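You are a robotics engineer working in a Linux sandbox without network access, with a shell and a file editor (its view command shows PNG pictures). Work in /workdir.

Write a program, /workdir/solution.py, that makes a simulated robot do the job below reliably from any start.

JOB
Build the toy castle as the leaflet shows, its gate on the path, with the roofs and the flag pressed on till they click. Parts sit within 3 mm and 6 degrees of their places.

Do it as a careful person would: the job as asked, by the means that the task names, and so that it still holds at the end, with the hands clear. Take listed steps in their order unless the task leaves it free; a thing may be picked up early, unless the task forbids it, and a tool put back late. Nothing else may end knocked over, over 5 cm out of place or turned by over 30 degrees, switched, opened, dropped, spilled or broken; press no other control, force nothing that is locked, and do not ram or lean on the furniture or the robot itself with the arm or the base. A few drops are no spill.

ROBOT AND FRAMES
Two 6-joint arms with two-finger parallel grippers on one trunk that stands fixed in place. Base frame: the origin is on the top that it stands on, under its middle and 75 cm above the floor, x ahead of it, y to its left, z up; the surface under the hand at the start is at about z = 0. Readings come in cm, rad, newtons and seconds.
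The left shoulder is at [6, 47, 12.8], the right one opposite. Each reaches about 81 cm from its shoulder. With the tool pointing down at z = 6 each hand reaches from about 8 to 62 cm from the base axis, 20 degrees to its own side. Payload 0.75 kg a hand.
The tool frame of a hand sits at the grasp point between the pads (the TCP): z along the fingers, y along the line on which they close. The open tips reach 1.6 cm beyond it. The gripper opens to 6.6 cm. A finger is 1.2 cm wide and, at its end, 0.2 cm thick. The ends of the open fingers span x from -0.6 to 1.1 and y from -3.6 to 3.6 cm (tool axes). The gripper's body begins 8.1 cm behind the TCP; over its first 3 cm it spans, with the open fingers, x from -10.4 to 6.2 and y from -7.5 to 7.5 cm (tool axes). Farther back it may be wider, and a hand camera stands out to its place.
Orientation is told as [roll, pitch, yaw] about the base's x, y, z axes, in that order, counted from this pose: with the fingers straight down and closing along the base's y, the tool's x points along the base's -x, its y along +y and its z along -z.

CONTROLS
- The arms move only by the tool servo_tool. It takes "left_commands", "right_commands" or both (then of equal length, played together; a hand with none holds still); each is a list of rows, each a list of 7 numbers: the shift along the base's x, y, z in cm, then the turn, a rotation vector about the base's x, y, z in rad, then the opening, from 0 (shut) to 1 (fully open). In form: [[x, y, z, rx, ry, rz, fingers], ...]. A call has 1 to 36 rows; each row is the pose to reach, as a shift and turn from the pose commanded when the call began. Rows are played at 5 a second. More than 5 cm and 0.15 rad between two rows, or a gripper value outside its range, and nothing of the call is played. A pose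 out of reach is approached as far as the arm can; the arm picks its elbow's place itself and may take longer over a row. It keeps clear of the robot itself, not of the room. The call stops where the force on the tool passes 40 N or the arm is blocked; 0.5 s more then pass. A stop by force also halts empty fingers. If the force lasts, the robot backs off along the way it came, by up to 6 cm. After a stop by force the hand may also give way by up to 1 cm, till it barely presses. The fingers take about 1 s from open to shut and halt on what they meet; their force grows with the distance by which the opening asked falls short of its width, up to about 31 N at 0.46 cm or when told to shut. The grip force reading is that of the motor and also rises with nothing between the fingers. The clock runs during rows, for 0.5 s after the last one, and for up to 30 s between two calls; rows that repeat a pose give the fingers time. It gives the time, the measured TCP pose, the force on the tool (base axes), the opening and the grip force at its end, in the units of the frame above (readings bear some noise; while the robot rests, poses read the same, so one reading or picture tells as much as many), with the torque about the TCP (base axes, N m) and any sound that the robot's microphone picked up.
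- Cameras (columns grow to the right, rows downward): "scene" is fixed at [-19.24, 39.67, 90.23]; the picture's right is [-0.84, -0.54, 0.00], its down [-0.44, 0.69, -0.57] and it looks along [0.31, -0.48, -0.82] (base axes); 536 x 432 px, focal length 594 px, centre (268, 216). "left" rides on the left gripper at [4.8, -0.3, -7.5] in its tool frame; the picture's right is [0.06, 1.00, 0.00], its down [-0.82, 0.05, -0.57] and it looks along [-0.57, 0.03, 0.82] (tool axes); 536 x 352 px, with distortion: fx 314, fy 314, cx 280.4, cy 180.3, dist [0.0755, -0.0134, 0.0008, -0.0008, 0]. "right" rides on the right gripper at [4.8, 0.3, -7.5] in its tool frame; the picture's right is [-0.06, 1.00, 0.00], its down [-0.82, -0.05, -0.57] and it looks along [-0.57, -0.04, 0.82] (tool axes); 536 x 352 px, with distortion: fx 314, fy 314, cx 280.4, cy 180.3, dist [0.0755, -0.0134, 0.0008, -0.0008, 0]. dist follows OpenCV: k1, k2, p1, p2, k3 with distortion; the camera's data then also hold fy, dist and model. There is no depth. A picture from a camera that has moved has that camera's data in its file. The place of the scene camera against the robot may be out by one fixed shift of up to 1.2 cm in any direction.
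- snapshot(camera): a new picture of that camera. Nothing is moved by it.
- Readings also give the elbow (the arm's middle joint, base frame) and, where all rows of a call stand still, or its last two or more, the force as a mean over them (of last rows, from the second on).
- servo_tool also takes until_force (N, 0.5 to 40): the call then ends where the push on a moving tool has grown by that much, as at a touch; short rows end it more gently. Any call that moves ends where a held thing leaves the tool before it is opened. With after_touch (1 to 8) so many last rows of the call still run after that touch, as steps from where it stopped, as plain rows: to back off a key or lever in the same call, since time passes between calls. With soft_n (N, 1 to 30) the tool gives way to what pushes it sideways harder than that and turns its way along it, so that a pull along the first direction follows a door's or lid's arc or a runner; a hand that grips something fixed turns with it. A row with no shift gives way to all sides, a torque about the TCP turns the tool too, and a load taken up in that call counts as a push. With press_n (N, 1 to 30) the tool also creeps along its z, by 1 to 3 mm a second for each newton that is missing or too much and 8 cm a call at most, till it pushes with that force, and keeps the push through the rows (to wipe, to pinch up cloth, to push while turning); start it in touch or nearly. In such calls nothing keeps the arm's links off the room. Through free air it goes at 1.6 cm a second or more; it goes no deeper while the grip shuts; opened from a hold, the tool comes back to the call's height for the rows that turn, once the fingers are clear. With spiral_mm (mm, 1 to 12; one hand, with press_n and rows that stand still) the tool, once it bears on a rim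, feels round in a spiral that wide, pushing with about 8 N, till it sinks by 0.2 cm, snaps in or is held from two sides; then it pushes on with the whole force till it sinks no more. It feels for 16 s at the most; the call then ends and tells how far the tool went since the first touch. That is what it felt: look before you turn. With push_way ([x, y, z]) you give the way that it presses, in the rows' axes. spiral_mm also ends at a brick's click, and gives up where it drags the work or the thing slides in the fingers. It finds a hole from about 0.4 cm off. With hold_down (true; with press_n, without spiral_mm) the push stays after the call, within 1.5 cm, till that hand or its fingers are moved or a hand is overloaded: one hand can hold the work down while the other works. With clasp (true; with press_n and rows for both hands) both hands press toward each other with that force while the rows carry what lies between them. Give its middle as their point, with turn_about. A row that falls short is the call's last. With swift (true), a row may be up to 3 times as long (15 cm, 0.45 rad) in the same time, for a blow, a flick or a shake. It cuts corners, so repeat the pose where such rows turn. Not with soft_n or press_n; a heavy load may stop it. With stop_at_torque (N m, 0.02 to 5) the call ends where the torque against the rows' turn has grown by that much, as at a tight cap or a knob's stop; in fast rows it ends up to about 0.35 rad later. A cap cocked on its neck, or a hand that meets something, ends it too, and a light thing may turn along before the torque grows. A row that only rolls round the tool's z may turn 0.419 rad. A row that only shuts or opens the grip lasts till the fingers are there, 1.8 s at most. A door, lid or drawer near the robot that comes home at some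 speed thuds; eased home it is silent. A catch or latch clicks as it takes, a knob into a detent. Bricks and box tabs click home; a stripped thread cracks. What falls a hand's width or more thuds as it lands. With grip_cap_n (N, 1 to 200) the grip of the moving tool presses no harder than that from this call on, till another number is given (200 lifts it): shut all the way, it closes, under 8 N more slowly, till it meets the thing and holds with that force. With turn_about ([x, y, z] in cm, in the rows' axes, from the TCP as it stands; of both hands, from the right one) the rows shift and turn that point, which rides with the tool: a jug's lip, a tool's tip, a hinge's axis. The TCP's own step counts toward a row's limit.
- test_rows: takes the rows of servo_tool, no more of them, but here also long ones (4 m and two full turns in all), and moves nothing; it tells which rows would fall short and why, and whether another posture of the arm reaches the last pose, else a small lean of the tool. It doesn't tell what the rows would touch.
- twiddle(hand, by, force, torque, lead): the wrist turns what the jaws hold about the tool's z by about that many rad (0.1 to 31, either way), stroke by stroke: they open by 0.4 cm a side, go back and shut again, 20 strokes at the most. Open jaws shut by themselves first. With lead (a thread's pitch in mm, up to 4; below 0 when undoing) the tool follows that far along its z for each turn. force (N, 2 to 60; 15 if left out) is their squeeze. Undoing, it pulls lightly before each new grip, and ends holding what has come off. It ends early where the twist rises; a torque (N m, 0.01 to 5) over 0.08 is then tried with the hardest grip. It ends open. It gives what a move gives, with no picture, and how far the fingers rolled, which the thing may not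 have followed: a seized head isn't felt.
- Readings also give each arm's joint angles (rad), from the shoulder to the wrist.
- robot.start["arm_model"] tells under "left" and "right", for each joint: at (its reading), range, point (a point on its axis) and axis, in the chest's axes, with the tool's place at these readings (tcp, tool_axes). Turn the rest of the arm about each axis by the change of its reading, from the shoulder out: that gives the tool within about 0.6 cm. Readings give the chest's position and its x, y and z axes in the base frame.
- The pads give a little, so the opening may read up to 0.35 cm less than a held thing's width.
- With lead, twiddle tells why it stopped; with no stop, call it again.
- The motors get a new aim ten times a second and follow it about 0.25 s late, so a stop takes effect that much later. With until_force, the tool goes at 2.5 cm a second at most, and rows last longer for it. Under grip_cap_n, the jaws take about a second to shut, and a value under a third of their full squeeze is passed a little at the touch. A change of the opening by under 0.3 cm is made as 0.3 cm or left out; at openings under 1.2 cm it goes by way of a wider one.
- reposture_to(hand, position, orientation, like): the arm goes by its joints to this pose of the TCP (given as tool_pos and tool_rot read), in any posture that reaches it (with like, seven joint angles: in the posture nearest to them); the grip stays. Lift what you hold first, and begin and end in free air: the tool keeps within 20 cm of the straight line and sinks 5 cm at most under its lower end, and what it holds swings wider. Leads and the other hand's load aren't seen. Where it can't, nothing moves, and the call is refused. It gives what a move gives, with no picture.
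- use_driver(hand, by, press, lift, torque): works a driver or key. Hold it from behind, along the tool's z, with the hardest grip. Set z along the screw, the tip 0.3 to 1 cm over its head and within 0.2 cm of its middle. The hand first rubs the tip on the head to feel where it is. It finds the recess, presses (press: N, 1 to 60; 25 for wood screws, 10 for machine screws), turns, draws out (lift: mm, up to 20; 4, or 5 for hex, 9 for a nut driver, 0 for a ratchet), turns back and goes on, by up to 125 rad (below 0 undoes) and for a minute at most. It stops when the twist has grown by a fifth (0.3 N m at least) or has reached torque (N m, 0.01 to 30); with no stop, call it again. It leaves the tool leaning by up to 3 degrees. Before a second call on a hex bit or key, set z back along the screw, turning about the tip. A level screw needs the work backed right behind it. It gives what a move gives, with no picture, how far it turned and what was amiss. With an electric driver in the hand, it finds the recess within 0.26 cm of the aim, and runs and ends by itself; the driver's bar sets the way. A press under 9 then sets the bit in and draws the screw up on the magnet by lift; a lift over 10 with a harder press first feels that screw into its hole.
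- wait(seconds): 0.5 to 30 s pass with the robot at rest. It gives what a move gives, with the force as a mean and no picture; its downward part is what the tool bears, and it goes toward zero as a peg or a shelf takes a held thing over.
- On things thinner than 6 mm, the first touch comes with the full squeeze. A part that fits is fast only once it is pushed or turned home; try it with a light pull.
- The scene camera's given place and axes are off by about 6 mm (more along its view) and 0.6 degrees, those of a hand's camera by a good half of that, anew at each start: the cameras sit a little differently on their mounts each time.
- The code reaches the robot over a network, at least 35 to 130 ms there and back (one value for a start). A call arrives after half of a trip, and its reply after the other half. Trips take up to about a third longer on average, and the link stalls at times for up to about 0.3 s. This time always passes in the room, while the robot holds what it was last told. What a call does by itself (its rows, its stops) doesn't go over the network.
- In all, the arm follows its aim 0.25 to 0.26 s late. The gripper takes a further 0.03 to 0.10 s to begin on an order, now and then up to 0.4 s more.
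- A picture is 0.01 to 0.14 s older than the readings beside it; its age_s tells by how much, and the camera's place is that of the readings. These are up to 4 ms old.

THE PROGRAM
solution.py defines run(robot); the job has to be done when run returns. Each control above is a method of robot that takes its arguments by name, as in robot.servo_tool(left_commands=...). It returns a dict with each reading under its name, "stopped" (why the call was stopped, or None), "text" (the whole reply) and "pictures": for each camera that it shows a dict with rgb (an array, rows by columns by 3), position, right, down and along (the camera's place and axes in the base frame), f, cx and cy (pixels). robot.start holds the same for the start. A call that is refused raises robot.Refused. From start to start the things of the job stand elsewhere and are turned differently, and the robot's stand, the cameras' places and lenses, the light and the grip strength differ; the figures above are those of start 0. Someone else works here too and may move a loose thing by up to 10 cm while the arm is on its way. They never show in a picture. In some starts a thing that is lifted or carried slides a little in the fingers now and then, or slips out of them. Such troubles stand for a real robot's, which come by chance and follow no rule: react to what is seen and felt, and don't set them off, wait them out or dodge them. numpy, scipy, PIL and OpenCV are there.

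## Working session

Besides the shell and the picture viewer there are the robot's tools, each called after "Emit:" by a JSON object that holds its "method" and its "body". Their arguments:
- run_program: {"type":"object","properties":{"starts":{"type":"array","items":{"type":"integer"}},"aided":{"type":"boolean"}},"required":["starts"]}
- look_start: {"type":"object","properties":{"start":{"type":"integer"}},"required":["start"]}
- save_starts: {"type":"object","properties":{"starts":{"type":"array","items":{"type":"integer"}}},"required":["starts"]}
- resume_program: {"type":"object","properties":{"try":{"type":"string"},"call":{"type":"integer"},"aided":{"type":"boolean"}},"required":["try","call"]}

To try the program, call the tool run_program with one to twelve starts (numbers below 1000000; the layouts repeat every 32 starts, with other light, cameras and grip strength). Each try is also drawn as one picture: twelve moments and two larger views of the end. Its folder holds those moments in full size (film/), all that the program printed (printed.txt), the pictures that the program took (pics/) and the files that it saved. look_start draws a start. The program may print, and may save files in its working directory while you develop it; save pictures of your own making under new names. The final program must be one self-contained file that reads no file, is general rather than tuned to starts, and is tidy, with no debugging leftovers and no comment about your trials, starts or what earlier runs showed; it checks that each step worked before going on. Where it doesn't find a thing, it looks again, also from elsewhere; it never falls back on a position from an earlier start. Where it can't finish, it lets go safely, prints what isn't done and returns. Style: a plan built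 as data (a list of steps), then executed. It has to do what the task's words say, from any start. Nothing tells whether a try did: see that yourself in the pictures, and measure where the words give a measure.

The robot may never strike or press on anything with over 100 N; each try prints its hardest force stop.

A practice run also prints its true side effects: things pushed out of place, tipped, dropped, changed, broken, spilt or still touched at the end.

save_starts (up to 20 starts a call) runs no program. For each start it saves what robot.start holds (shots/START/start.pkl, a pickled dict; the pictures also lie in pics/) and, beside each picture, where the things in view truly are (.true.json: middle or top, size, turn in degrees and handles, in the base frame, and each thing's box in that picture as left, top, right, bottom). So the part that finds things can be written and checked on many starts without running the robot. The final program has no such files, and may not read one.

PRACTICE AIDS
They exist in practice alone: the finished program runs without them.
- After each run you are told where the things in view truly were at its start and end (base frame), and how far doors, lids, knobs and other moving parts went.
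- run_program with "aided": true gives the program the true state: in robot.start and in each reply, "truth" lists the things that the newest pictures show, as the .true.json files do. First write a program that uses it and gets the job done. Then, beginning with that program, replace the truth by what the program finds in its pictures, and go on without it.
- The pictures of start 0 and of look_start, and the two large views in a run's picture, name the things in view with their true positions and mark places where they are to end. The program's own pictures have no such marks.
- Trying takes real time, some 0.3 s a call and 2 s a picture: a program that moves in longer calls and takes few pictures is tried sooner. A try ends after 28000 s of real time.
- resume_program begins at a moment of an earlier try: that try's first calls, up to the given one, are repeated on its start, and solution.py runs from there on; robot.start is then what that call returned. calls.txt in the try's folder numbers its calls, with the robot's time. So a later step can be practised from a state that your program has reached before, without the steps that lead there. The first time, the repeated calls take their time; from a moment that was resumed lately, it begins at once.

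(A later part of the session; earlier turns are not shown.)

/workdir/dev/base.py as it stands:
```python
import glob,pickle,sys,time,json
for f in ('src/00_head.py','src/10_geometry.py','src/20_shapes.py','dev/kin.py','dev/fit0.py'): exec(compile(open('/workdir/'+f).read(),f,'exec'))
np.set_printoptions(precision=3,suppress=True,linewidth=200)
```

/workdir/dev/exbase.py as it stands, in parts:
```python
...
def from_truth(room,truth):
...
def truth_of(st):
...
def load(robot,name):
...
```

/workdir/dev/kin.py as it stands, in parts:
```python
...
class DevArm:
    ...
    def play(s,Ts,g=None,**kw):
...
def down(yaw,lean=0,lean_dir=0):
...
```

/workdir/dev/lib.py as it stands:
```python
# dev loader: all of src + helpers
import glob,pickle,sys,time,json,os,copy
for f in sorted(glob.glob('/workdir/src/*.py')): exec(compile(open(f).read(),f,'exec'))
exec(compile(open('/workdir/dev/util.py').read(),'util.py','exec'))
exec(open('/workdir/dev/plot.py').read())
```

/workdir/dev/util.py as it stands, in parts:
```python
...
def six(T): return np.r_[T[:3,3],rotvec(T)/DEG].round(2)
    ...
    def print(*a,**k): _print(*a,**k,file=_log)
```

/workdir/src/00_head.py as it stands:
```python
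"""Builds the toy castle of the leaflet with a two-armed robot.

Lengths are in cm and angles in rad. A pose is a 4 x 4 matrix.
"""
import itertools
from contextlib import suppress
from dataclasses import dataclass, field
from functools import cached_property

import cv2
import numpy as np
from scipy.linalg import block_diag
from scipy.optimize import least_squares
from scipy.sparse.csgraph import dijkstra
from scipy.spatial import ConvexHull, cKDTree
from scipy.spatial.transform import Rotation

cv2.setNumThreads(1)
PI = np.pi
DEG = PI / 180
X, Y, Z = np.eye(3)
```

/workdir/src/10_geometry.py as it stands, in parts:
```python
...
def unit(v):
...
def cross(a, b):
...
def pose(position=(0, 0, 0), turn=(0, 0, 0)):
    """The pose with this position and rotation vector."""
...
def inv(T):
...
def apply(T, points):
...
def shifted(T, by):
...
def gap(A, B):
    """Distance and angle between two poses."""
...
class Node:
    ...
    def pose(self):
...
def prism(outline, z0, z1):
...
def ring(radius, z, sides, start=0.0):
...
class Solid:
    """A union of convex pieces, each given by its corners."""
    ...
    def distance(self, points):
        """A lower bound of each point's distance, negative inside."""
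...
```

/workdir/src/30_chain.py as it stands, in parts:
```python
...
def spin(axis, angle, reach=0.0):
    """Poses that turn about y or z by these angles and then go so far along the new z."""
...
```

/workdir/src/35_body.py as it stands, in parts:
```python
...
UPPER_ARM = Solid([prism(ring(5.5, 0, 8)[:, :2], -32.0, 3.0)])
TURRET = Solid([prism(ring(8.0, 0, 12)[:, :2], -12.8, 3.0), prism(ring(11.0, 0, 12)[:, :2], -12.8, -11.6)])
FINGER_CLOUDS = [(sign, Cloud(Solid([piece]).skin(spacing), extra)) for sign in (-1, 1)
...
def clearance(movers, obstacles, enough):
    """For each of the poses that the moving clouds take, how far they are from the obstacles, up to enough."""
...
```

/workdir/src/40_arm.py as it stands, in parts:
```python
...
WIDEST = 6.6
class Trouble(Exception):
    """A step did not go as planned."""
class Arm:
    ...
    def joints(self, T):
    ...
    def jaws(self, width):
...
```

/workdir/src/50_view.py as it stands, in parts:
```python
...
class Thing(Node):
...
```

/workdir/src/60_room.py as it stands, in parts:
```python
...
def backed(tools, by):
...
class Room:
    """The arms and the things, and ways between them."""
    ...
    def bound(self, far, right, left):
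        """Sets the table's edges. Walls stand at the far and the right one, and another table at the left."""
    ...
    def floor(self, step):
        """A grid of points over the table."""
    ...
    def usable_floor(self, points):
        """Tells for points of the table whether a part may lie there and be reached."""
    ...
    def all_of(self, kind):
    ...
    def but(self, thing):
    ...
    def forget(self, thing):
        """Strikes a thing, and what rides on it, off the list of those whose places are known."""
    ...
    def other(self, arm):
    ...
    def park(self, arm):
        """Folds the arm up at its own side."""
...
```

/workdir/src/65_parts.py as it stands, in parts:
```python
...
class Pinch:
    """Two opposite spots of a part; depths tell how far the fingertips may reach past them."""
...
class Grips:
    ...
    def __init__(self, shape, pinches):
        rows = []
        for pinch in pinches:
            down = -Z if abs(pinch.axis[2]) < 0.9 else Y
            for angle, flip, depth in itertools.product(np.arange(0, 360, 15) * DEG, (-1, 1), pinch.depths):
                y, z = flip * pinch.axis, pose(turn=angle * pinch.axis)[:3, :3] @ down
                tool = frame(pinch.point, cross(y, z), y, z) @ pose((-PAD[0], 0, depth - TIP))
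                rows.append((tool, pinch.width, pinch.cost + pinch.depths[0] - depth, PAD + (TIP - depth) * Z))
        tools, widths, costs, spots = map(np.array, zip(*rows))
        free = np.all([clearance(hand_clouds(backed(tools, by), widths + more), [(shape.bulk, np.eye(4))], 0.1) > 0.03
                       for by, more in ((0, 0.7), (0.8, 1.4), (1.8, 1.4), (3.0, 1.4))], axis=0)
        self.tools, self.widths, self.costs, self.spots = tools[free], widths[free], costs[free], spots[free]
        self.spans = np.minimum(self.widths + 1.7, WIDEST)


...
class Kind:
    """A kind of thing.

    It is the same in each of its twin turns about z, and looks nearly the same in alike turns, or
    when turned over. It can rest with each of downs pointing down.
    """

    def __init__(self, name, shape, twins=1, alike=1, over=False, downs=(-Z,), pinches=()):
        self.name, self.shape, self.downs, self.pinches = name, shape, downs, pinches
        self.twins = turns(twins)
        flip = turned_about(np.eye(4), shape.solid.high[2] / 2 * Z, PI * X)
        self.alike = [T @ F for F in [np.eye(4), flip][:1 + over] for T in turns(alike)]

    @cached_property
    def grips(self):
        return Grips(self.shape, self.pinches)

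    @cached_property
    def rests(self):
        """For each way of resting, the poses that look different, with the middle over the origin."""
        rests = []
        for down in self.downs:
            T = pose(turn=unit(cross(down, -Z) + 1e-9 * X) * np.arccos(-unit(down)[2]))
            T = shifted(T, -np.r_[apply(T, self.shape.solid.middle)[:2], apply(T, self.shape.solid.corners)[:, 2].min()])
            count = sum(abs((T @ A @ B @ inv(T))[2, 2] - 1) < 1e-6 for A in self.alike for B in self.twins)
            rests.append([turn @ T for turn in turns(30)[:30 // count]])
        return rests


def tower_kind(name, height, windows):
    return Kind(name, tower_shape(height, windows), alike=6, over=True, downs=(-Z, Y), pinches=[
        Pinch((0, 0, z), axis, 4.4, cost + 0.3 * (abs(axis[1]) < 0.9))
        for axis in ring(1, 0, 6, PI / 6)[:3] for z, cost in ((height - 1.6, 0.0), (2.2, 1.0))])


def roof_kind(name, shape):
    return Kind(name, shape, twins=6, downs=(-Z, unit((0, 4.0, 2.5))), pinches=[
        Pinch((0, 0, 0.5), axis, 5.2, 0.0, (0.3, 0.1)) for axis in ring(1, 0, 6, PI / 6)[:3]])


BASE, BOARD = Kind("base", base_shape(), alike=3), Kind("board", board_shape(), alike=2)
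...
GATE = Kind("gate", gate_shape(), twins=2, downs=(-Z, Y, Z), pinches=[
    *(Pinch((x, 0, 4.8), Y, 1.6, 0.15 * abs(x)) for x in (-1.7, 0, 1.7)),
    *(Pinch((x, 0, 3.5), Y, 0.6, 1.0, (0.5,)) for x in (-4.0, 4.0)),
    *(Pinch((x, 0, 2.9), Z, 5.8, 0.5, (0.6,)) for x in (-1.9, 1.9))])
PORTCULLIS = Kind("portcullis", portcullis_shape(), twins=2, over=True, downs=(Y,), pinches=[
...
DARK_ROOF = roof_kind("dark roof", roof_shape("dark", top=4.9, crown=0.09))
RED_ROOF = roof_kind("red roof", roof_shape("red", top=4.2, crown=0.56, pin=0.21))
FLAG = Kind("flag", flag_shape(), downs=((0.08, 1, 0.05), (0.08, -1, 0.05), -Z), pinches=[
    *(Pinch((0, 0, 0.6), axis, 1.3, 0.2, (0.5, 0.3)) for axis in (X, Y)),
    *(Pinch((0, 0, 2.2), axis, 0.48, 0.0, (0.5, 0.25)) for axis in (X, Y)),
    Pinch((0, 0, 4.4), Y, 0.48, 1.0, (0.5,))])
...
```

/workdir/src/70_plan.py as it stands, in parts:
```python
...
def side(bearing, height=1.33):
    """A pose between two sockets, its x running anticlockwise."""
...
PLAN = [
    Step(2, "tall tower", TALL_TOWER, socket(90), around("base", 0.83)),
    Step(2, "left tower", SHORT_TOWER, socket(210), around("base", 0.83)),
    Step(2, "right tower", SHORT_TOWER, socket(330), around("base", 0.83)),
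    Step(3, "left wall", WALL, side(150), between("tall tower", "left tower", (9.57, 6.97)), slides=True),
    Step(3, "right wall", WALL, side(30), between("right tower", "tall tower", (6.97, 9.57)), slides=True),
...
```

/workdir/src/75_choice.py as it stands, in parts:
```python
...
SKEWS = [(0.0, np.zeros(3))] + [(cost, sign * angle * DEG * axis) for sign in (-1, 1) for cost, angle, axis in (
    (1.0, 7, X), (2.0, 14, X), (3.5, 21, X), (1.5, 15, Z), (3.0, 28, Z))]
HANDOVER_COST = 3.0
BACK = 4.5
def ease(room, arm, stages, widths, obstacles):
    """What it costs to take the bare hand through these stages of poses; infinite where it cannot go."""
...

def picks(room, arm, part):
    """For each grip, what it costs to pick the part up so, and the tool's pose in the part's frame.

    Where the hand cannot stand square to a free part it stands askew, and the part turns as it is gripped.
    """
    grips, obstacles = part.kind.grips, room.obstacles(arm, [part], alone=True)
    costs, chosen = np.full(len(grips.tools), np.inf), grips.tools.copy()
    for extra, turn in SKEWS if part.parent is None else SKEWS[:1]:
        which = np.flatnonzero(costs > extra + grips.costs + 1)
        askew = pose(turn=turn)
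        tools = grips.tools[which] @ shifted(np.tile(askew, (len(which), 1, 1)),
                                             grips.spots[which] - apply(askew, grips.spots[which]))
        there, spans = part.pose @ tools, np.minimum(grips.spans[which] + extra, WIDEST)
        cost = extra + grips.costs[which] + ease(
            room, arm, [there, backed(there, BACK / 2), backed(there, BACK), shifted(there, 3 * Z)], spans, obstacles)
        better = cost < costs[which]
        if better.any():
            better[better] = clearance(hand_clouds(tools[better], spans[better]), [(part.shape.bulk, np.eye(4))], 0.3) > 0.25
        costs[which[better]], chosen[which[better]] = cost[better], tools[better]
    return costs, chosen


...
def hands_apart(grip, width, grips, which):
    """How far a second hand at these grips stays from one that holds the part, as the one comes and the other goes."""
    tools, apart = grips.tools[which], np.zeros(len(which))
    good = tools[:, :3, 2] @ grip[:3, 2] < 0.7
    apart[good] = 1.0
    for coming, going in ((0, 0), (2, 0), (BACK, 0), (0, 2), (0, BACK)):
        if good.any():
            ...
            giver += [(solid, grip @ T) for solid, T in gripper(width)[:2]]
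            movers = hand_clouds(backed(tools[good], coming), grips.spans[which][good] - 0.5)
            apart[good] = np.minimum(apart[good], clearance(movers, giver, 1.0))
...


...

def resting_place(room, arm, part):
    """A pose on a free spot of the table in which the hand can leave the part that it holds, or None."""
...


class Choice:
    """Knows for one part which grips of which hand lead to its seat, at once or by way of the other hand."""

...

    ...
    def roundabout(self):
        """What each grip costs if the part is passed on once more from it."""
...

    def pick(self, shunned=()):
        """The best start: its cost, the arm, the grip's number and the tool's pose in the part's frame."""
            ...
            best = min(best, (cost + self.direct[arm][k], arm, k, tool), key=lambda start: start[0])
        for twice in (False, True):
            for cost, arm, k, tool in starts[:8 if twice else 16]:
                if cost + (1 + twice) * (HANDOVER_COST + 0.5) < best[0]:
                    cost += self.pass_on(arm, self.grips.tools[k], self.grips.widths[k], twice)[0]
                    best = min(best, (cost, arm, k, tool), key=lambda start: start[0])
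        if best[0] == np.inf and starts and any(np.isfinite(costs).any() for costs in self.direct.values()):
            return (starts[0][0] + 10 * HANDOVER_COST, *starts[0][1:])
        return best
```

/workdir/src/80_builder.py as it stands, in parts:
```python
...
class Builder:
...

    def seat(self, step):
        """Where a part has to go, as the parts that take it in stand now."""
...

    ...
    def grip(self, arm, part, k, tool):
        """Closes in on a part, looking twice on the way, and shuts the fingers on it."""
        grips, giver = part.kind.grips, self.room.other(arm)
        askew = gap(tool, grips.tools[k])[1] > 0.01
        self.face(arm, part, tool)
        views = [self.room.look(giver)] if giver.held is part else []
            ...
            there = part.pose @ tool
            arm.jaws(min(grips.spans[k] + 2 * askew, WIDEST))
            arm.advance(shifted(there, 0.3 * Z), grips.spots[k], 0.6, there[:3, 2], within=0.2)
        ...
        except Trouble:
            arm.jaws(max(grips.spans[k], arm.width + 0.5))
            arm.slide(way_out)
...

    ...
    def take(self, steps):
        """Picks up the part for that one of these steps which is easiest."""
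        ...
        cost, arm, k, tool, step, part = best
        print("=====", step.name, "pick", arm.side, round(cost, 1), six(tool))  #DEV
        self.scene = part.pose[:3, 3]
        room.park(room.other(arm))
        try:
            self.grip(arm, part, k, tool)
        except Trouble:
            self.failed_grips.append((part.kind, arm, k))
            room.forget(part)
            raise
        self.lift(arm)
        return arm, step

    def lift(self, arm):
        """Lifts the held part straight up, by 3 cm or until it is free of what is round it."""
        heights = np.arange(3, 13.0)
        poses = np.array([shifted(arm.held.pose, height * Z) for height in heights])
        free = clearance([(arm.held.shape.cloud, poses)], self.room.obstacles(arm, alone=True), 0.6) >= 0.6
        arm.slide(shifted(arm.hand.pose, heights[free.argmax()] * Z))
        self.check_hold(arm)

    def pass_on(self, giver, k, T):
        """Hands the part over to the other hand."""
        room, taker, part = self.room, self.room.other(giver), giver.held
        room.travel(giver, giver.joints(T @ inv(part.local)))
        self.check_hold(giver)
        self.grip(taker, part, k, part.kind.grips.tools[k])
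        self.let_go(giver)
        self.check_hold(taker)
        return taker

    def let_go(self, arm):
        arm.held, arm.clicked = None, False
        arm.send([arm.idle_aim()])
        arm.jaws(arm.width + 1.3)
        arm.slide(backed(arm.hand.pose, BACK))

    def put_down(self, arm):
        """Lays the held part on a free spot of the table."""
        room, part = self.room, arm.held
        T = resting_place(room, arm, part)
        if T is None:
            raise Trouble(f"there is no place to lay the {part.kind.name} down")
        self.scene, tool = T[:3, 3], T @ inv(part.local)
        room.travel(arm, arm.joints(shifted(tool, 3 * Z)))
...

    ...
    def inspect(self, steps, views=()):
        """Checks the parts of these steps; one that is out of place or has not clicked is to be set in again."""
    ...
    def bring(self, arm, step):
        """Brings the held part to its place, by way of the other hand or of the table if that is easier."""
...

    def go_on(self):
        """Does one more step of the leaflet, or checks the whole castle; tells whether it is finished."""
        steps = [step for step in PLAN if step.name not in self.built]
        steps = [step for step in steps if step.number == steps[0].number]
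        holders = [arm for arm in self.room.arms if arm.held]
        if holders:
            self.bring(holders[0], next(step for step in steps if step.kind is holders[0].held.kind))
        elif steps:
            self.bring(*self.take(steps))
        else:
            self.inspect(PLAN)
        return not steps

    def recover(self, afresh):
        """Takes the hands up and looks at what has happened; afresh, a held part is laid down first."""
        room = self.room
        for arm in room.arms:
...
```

View /workdir/view/a.png

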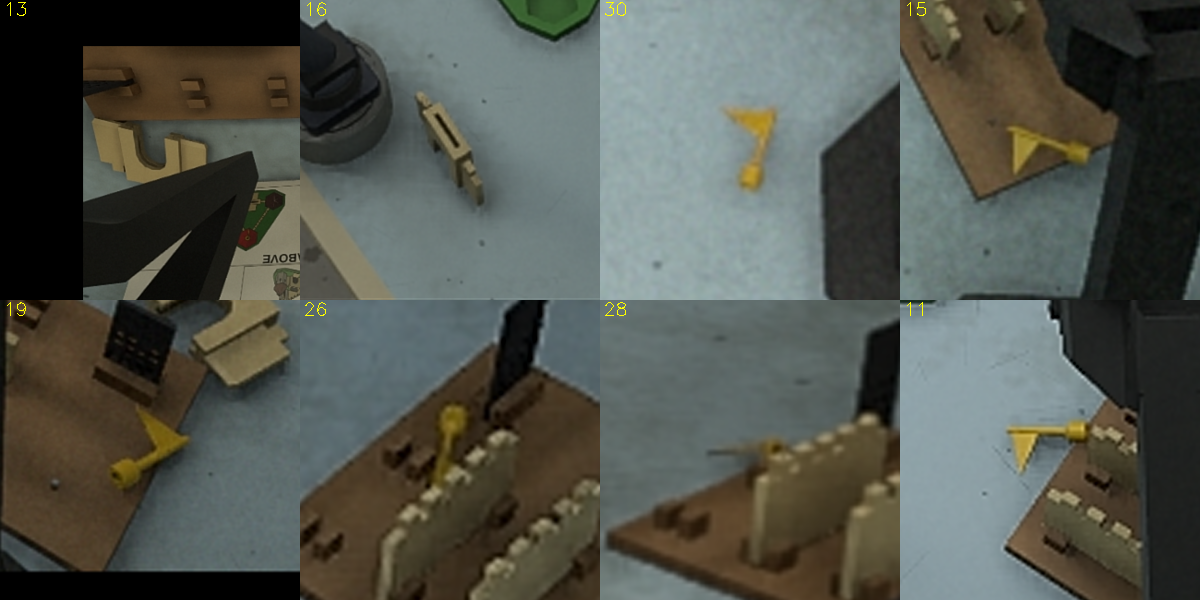

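```bash
cd /workdir && python3 - <<'E'
p='src/00_head.py'; s=open(p).read()
s=s.replace("from contextlib import suppress","from contextlib import contextmanager, suppress"); open(p,'w').write(s)

p='src/35_body.py'; s=open(p).read()
s=s.replace("TURRET = Solid([prism(ring(8.0, 0, 12)[:, :2], -12.8, 3.0), prism(ring(11.0, 0, 12)[:, :2], -12.8, -11.6)])",
"TURRET = Solid([prism(ring(radius, 0, 12)[:, :2], -12.8, top) for radius, top in ((6.5, 3.0), (7.6, -4.8), (11.0, -11.6))])")
open(p,'w').write(s)

p='src/65_parts.py'; s=open(p).read()
s=s.replace('''    when turned over. It can rest with each of downs pointing down.
    """

    def __init__(self, name, shape, twins=1, alike=1, over=False, downs=(-Z,), pinches=()):
        self.name, self.shape, self.downs, self.pinches = name, shape, downs, pinches
''','''    when turned over. It can rest with each of downs pointing down. Fingers that close on it
    turn it square to them from an angle of up to play.
    """

    def __init__(self, name, shape, twins=1, alike=1, over=False, downs=(-Z,), pinches=(), play=0.8):
        self.name, self.shape, self.downs, self.pinches, self.play = name, shape, downs, pinches, play
''')
s=s.replace("alike=6, over=True, downs=(-Z, Y), pinches=[","alike=6, over=True, downs=(-Z, Y), play=0.4, pinches=[")
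s=s.replace('''    return Kind(name, shape, twins=6, downs=(-Z, unit((0, 4.0, 2.5))), pinches=[
        Pinch((0, 0, 0.5), axis, 5.2, 0.0, (0.3, 0.1)) for axis in ring(1, 0, 6, PI / 6)[:3]])''',
'''    return Kind(name, shape, twins=6, downs=(-Z, unit((0, 4.0, 2.5))), play=0.4, pinches=[
        Pinch(aside * cross(axis, Z) + height * Z, axis, 5.2, 2 * abs(aside), depths) for axis in ring(1, 0, 6, PI / 6)[:3]
        for aside, height, depths in ((0, 0.5, (0.3, 0.1)), (-0.9, 0.65, (0.1,)), (0.9, 0.65, (0.1,)))])''')
s=s.replace('''    *(Pinch((x, 0, 2.9), Z, 5.8, 0.5, (0.6,)) for x in (-1.9, 1.9))])''','''    *(Pinch((x, 0, 2.9), Z, 5.8, 0.5, (0.6,)) for x in (-1.9, 1.9)),
    Pinch((0, 0, 4.8), Z, 2.0, 1.5, (0.6,))])''')
open(p,'w').write(s)

p='src/75_choice.py'; s=open(p).read()
s=s.replace(s[s.index("SKEWS = "):s.index("HANDOVER_COST = 3.0")],'''SKEWS = sorted((abs(yaw) / 10 + abs(tilt) / 6.5, yaw * DEG, tilt * DEG)
               for yaw in (0, -11, 11, -22, 22, -40, 40) for tilt in (0, -8, 8, -16, 16, -25, 25))
''')
s=s.replace(s[s.index("    for extra, turn in SKEWS"):s.index("        cost = extra + grips.costs[which] + ease(")],'''    up = part.pose[2, :3]
    for extra, yaw, tilt in SKEWS if part.parent is None else SKEWS[:1]:
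        which = np.flatnonzero(costs > extra + grips.costs + 1)
        if extra > costs.min() + 5 or abs(yaw) > part.kind.play or not len(which):
            continue
        tools = grips.tools[which]
        spots = tools[:, :3, 3] + (tools[:, :3, :3] @ grips.spots[which, :, None])[..., 0]
        askew = np.tile(np.eye(4), (len(which), 1, 1))
        askew[:, :3, :3] = Rotation.from_rotvec(yaw * up + tilt * unit(cross(tools[:, :3, 1], up))).as_matrix()
        tools = shifted(askew @ shifted(tools, -spots), spots)
        there, spans = part.pose @ tools, grips.span(which, np.hypot(yaw, tilt))
''')
s=s.replace(s[s.index("def resting_place"):s.index("class Choice")],'''def resting_places(room, arm, part):
    """Poses on free spots of the table in which the hand can leave the part that it holds, with their costs."""
    kind, obstacles, count = part.kind, room.obstacles(arm, alone=True), 6000
    points = room.floor(2.0)
    points = room.random.choice(points[room.usable_floor(points) & (np.hypot(points[..., 0] - 28, points[..., 1] / 2) < 22)], count)
    rests = [(way, some[0] @ A @ B) for way, some in enumerate(kind.rests) for A in kind.alike for B in kind.twins
             if abs(apply(some[0] @ A @ B, kind.shape.solid.corners)[:, 2].min()) < 0.05 and (way or A[2, 2] > 0)]
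    drawn = room.random.integers(len(rests), size=count)
    poses = shifted(spin("z", room.random.uniform(-PI, PI, count)) @ np.array([T for _, T in rests])[drawn], points)
    tools = poses @ inv(part.local)
    which = np.flatnonzero((arm.chain.room(arm.joints(tools)) > 0.1) & (tools[:, 2, 2] < -0.1))
    if len(which):
        which = which[clearance([(kind.shape.cloud, poses[which])], obstacles[1:], 3.5) >= 3.5][:300]
    if not len(which):
        return []
    stages = [shifted(tools[which], 0.3 * Z), backed(tools[which], BACK), shifted(tools[which], 3 * Z)]
    costs = 2 * ease(room, arm, stages, np.full(len(which), min(arm.width + 1.3, WIDEST)), obstacles)
    costs += 2.0 * np.array([way for way, _ in rests])[drawn[which]] + 0.04 * np.abs(points[which, 1])
    return [(costs[k], poses[which[k]]) for k in np.argsort(costs)[:np.isfinite(costs).sum()]]


''')
s=s.replace('''    def pick(self, shunned=()):''','''    def outlook(self, T):
        """Roughly what it would cost to take the part to its seat if it rested at this pose."""
        trial, things = Thing(self.part.kind, T), self.room.things
        self.room.things = self.room.but(self.part)
        costs = [picks(self.room, arm, trial, SKEWS[:1])[0] + np.minimum(self.direct[arm], self.roundabout[arm]) for arm in self.room.arms]
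        self.room.things = things
        return np.min(costs)

    def pick(self, shunned=()):''')
s=s.replace("def picks(room, arm, part):","def picks(room, arm, part, skews=SKEWS):").replace("in SKEWS if part.parent is None else SKEWS[:1]:","in skews if part.parent is None else skews[:1]:")
s=s.replace('''        for twice in (False, True):
            for cost, arm, k, tool in starts[:8 if twice else 16]:
                if cost + (1 + twice) * (HANDOVER_COST + 0.5) < best[0]:
                    cost += self.pass_on(arm, self.grips.tools[k], self.grips.widths[k], twice)[0]
                    best = min(best, (cost, arm, k, tool), key=lambda start: start[0])
''','''        for twice in (False, True):
            if starts and starts[0][0] + (1 + twice) * (HANDOVER_COST + 0.5) < best[0]:
                likely = [] if twice else sorted(starts, key=lambda start: start[0] + self.roundabout[start[1]][start[2]])
                for cost, arm, k, tool in likely[:8] + starts[:8]:
                    if cost + (1 + twice) * (HANDOVER_COST + 0.5) < best[0]:
                        cost += self.pass_on(arm, self.grips.tools[k], self.grips.widths[k], twice)[0]
                        best = min(best, (cost, arm, k, tool), key=lambda start: start[0])
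''')
open(p,'w').write(s)

p='src/65_parts.py'; s=open(p).read()
s=s.replace('''        self.spans = np.minimum(self.widths + 1.7, WIDEST)
''','''
    def span(self, which, askew=0.0):
        """How far the fingers are opened for these grips when the hand stands so much askew."""
        return np.minimum(self.widths[which] + 1.7 + 3.5 * askew, WIDEST)
''')
open(p,'w').write(s)
s=open('src/75_choice.py').read().replace("grips.spans[which][good] - 0.5","grips.span(which[good]) - 0.5"); open('src/75_choice.py','w').write(s)

p='src/80_builder.py'; s=open(p).read()
s=s.replace("        askew = gap(tool, grips.tools[k])[1] > 0.01\n","        span = grips.span(k, gap(tool, grips.tools[k])[1])\n")
s=s.replace("arm.jaws(min(grips.spans[k] + 2 * askew, WIDEST))","arm.jaws(span)").replace("arm.jaws(max(grips.spans[k], arm.width + 0.5))","arm.jaws(max(span, arm.width + 0.5))")
s=s.replace(s[s.index("        print(\"=====\", step.name"):s.index("    def lift(self")],'''        print("=====", step.name, "pick", arm.side, round(cost, 1), six(tool))  #DEV
        self.pick_up(arm, part, k, tool)
        return arm, step

    def pick_up(self, arm, part, k, tool):
        self.scene = part.pose[:3, 3]
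        self.room.park(self.room.other(arm))
        try:
            self.grip(arm, part, k, tool)
        except Trouble:
            self.failed_grips.append((part.kind, arm, k))
            self.room.forget(part)
            raise
        self.lift(arm)

    @contextmanager
    def foreseeing(self, step):
        """Lets the room look as it will at the latest when this step's turn comes."""
        room, things = self.room, self.room.things
        before = [other for other in self.open_steps() if other.number <= step.number and other is not step]
        gone = {other.kind for other in before if other.number < step.number}
        room.things = [thing for thing in things if thing.kind not in gone or thing in self.built.values()]
        room.things += [Thing(other.kind, other.place, room.base) for other in before]
        try:
            yield
        finally:
            room.things = things

    def clear_site(self, number):
        """Moves the parts of later steps away that could hardly be picked up any more when the castle has grown."""
        room = self.room
        for step in {step.kind: step for step in self.open_steps() if step.number > number}.values():
            for part in room.all_of(step.kind):
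                if part.parent is None and gap(part.pose, room.base.pose)[0] < 28:
                    with self.foreseeing(step):
                        later = min(picks(room, arm, part)[0].min() for arm in room.arms)
                    if later > 5:
                        starts = [(arm, *picks(room, arm, part)) for arm in room.arms]
                        arm, costs, tools = min(starts, key=lambda start: start[1].min())
                        if costs.min() < later - 2:
                            print("===== clearing", part.kind.name, arm.side, costs.min(), later)  #DEV
                            self.pick_up(arm, part, costs.argmin(), tools[costs.argmin()])
                            self.put_down(arm)

''')
s=s.replace('''        """Lays the held part on a free spot of the table."""
        room, part = self.room, arm.held
        T = resting_place(room, arm, part)
        if T is None:
            raise Trouble(f"there is no place to lay the {part.kind.name} down")
''','''        """Lays the held part on a free spot of the table, from which it is easy to take to its seat."""
        room, part = self.room, arm.held
        places = resting_places(room, arm, part)[:24]
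        if not places:
            raise Trouble(f"there is no place to lay the {part.kind.name} down")
        step = next(step for step in self.open_steps() if step.kind is part.kind)
        with self.foreseeing(step):
            choice = Choice(room, part, step, room.base.pose @ step.place)
            _, T = min(places, key=lambda place: place[0] + min(choice.outlook(place[1]), 30))
        print("  put down", six(T))  #DEV
''')
s=s.replace(s[s.index("    def go_on(self"):s.index("    def recover(self")],'''    def go_on(self):
        """Does one more step of the leaflet, or checks the whole castle; tells whether it is finished."""
        steps = self.open_steps()
        steps = [step for step in steps if step.number == steps[0].number]
        holder = next((arm for arm in self.room.arms if arm.held), None)
        if holder:
            step = next((step for step in steps if step.kind is holder.held.kind), None)
            self.bring(holder, step) if step else self.put_down(holder)
        elif steps:
            self.clear_site(steps[0].number)
            self.bring(*self.take(steps))
        else:
            self.inspect(PLAN)
        return not steps

''')
s=s.replace('''    def seat(self, step):''','''    def open_steps(self):
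        return [step for step in PLAN if step.name not in self.built]

    def seat(self, step):''')
open(p,'w').write(s)
E
grep -n "spans" src/*.py | cut -c1-150
cat > dev/t17.py <<'E'
exec(open('/workdir/dev/lib.py').read()); exec(open('/workdir/dev/exbase.py').read())
class R: pass
for st in map(int,sys.argv[1:]):
    r=R(); r.start=pickle.load(open(f'shots/{st}/start.pkl','rb')); room=Room(r); room.bound(64,-62.5,54)
    from_truth(room,truth_of(st))
    for t in room.all_of(FLAG):
        for b in room.all_of(BOARD):
            if b.shape.bulk.distance(apply(inv(b.pose),apply(t.pose,[(0,0,1.5)])))[0]<0: t.local=shifted(t.local,.9*Z)
    line=f'{st:2d} '; src=list(room.things); t0=time.time(); first={id(t):min(picks(room,a,t)[0].min() for a in room.arms) for t in src if t.kind in(DARK_ROOF,GATE,FLAG) and gap(t.pose,room.base.pose)[0]<28}
    for step in PLAN:
        G=room.base.pose@step.place; c=[t for t in src if t.kind is (DARK_ROOF if step.kind is RED_ROOF else step.kind)]
        if c:
            th=c[0]; src.remove(th); ch=Choice(room,th,step,G); cost,a,k,tool=ch.pick()
            s='----' if a is None else a.side[0].upper()+('' if cost>=ch.direct[a][k] else '>')+('~' if gap(tool,ch.grips.tools[k])[1]>.01 else '')+f'{cost:.1f}'
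            if cost>7 and id(th) in first: s+=f'({first[id(th)]:.0f})'
            room.things.remove(th)
        else: s='?'
        line+=f'{s:7s} '; room.things.append(Thing(step.kind,G))
    print(line,round(time.time()-t0),flush=True)
E
(python3 dev/t17.py 0 6 16 20 22 24 28 30 > /tmp/a.txt 2>&1 &  python3 dev/t17.py 1 7 9 11 13 15 19 31 26 > /tmp/b.txt 2>&1; wait); sort -n /tmp/a.txt /tmp/b.txt | cut -c1-200 | tail -30
```

```text
src/75_choice.py:44:        there, spans = part.pose @ tools, grips.span(which, np.hypot(yaw, tilt))
src/75_choice.py:46:            room, arm, [there, backed(there, BACK / 2), backed(there, BACK), shifted(there, 3 * Z)], spans, obstacles)
src/75_choice.py:49:            better[better] = clearance(hand_clouds(tools[better], spans[better]), [(part.shape.bulk, np.eye(4))], 0.3) > 0.25
 0 R~2.8   L0.8    L0.8    R0.5    R0.4    R~3.2   R2.3    L1.0    L1.0    L2.0    R>6.3    21
 1 L0.8    L0.9    L1.2    R1.0    R0.0    R~2.4   R2.3    L~4.7   L2.3    L1.0    R4.2     17
 6 L0.2    R0.7    L~6.5   R0.0    R0.0    R0.2    R1.3    L3.3    L4.1    L1.5    R>5.8    26
 7 L1.2    L0.4    L0.0    R0.4    R5.2    R0.7    R2.5    L1.0    L0.8    L1.2    R>~8.5   22
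 9 L~7.1   L1.0    L1.3    R2.6    R0.0    R>5.2   R1.8    L0.6    L2.4    L1.9    R~5.8    21
11 L0.8    L0.0    L~5.5   R5.2    R5.2    R>~6.6  R7.0    L0.6    L1.6    L1.1    R>5.9    32
13 L0.2    L0.2    ?       R1.9    L~7.9   ----    R3.0    L1.0    L1.0    L0.6    R>5.3    20
15 L0.0    L1.3    L1.5    R0.9    R0.2    R0.2    ?       L2.4    L2.2    L0.6    R>5.0    14
16 L0.4    L0.4    L0.8    L7.2    R0.4    R~7.5(5) R2.8    L2.3    L1.6    L1.3    R4.2     22
19 L1.3    L2.1    L~4.3   R0.8    R0.0    R>6.2   R1.3    L1.0    L2.6    L1.8    R3.7     15
20 L1.0    L0.6    L0.7    R>30.0  R1.2    R1.9    R2.9    L1.0    L1.1    L~3.7   R3.9     12
22 L0.8    L1.4    L1.9    R1.3    R1.0    R>~10.1 R4.4    L1.7    L3.4    L1.1    R4.4     19
24 L1.0    L0.0    L1.4    R4.5    R4.7    L~10.5(2) R5.5    ----(inf) L2.4    L1.2    R>6.0    33
26 L1.8    L~3.3   L1.5    R0.7    R0.2    R~4.3   R1.3    L2.0    L1.9    L0.6    R>5.3    12
28 L0.2    L~5.4   ?       R>~31.7 R0.7    R0.4    R2.0    L2.2    L1.0    L1.0    R>5.0    20
30 L2.2    L2.0    L0.2    R0.2    R0.5    R0.0    R1.3    R1.8    L2.5    L2.7    R>~10.3  14
31 L1.2    L~2.9   L1.8    R1.6    R1.3    R>~9.9  R4.5    L1.1    L2.9    L1.4    R>8.2    19
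```

```bash
cd /workdir && wc -l src/*.py dev/*.py | tail -70 && cat dev/mk.sh && cat dev/full.py && cat dev/resume.json
```

```text
    40 src/90_run.py
     3 dev/base.py
    42 dev/dims.py
    30 dev/dims2.py
    26 dev/ex1.py
    22 dev/ex10.py
    19 dev/ex11.py
    42 dev/ex12.py
     7 dev/ex13.py
    18 dev/ex14.py
    55 dev/ex2.py
    27 dev/ex3.py
    30 dev/ex4.py
    14 dev/ex40.py
    32 dev/ex5.py
    38 dev/ex6.py
    15 dev/ex7.py
    18 dev/ex8.py
     9 dev/ex9.py
    53 dev/exbase.py
    99 dev/fit0.py
    21 dev/full.py
    13 dev/grid.py
    21 dev/hy.py
    51 dev/kin.py
    10 dev/lay.py
     5 dev/ld.py
     5 dev/lib.py
    12 dev/mont.py
     9 dev/plot.py
     9 dev/rs.py
    24 dev/sv.py
    11 dev/t1.py
    14 dev/t10.py
    20 dev/t11.py
    52 dev/t12.py
    22 dev/t13.py
    34 dev/t14.py
    14 dev/t15.py
    36 dev/t16.py
    19 dev/t17.py
     7 dev/t18.py
     9 dev/t19.py
    12 dev/t2.py
    12 dev/t20.py
     5 dev/t21.py
     7 dev/t22.py
    11 dev/t23.py
    26 dev/t24.py
     8 dev/t25.py
    10 dev/t26.py
    13 dev/t27.py
    27 dev/t28.py
    12 dev/t29.py
    18 dev/t3.py
    15 dev/t30.py
     8 dev/t31.py
     7 dev/t32.py
    12 dev/t33.py
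    19 dev/t34.py
    17 dev/t35.py
    12 dev/t36.py
    31 dev/t4.py
    19 dev/t5.py
    15 dev/t6.py
    36 dev/t7.py
    16 dev/t8.py
     8 dev/t9.py
    31 dev/util.py
  3939 total
#!/bin/bash
cd /workdir; cat src/*.py dev/util.py dev/exbase.py "$@" > solution.py; python3 -m py_compile solution.py
_run=run
def _resume(robot,path):
    b=load(robot,path); room=b.room
    for a in room.arms:
        a.__dict__.setdefault('doubt',0.01); a.clicked=False
    PATCH(b)
    build(robot,b)
    for arm in room.arms:
        if arm.held: attempt(robot,b.put_down,arm)
    for arm in room.arms: attempt(robot,room.park,arm)
    print('built',list(b.built),'fast',b.fast); _print(len(b.built),'built; fast',b.fast)
def PATCH(b):
    P={s.name:s for s in PLAN}
def run(robot):
    import traceback,json
    try:
        t=robot.start.get('time',0)
        if t>1:
            idx=json.load(open('/workdir/dev/resume.json')); k=min(idx,key=lambda k:abs(float(k)-t)); print('resume',t,idx[k]); _resume(robot,idx[k])
        else: _run(robot)
    except Exception: print(traceback.format_exc()); _print('CRASH',traceback.format_exc()[-600:])
{"771.7": "/workdir/runs/021_start0/s8.pkl", "630.0": "/workdir/runs/021_start2/s7.pkl", "564.5": "/workdir/runs/021_start7/s7.pkl", "644.6": "/workdir/runs/021_start25/s8.pkl", "729.4": "/workdir/runs/021_start5/s7.pkl", "625.7": "/workdir/runs/021_start4/s7.pkl"}
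```

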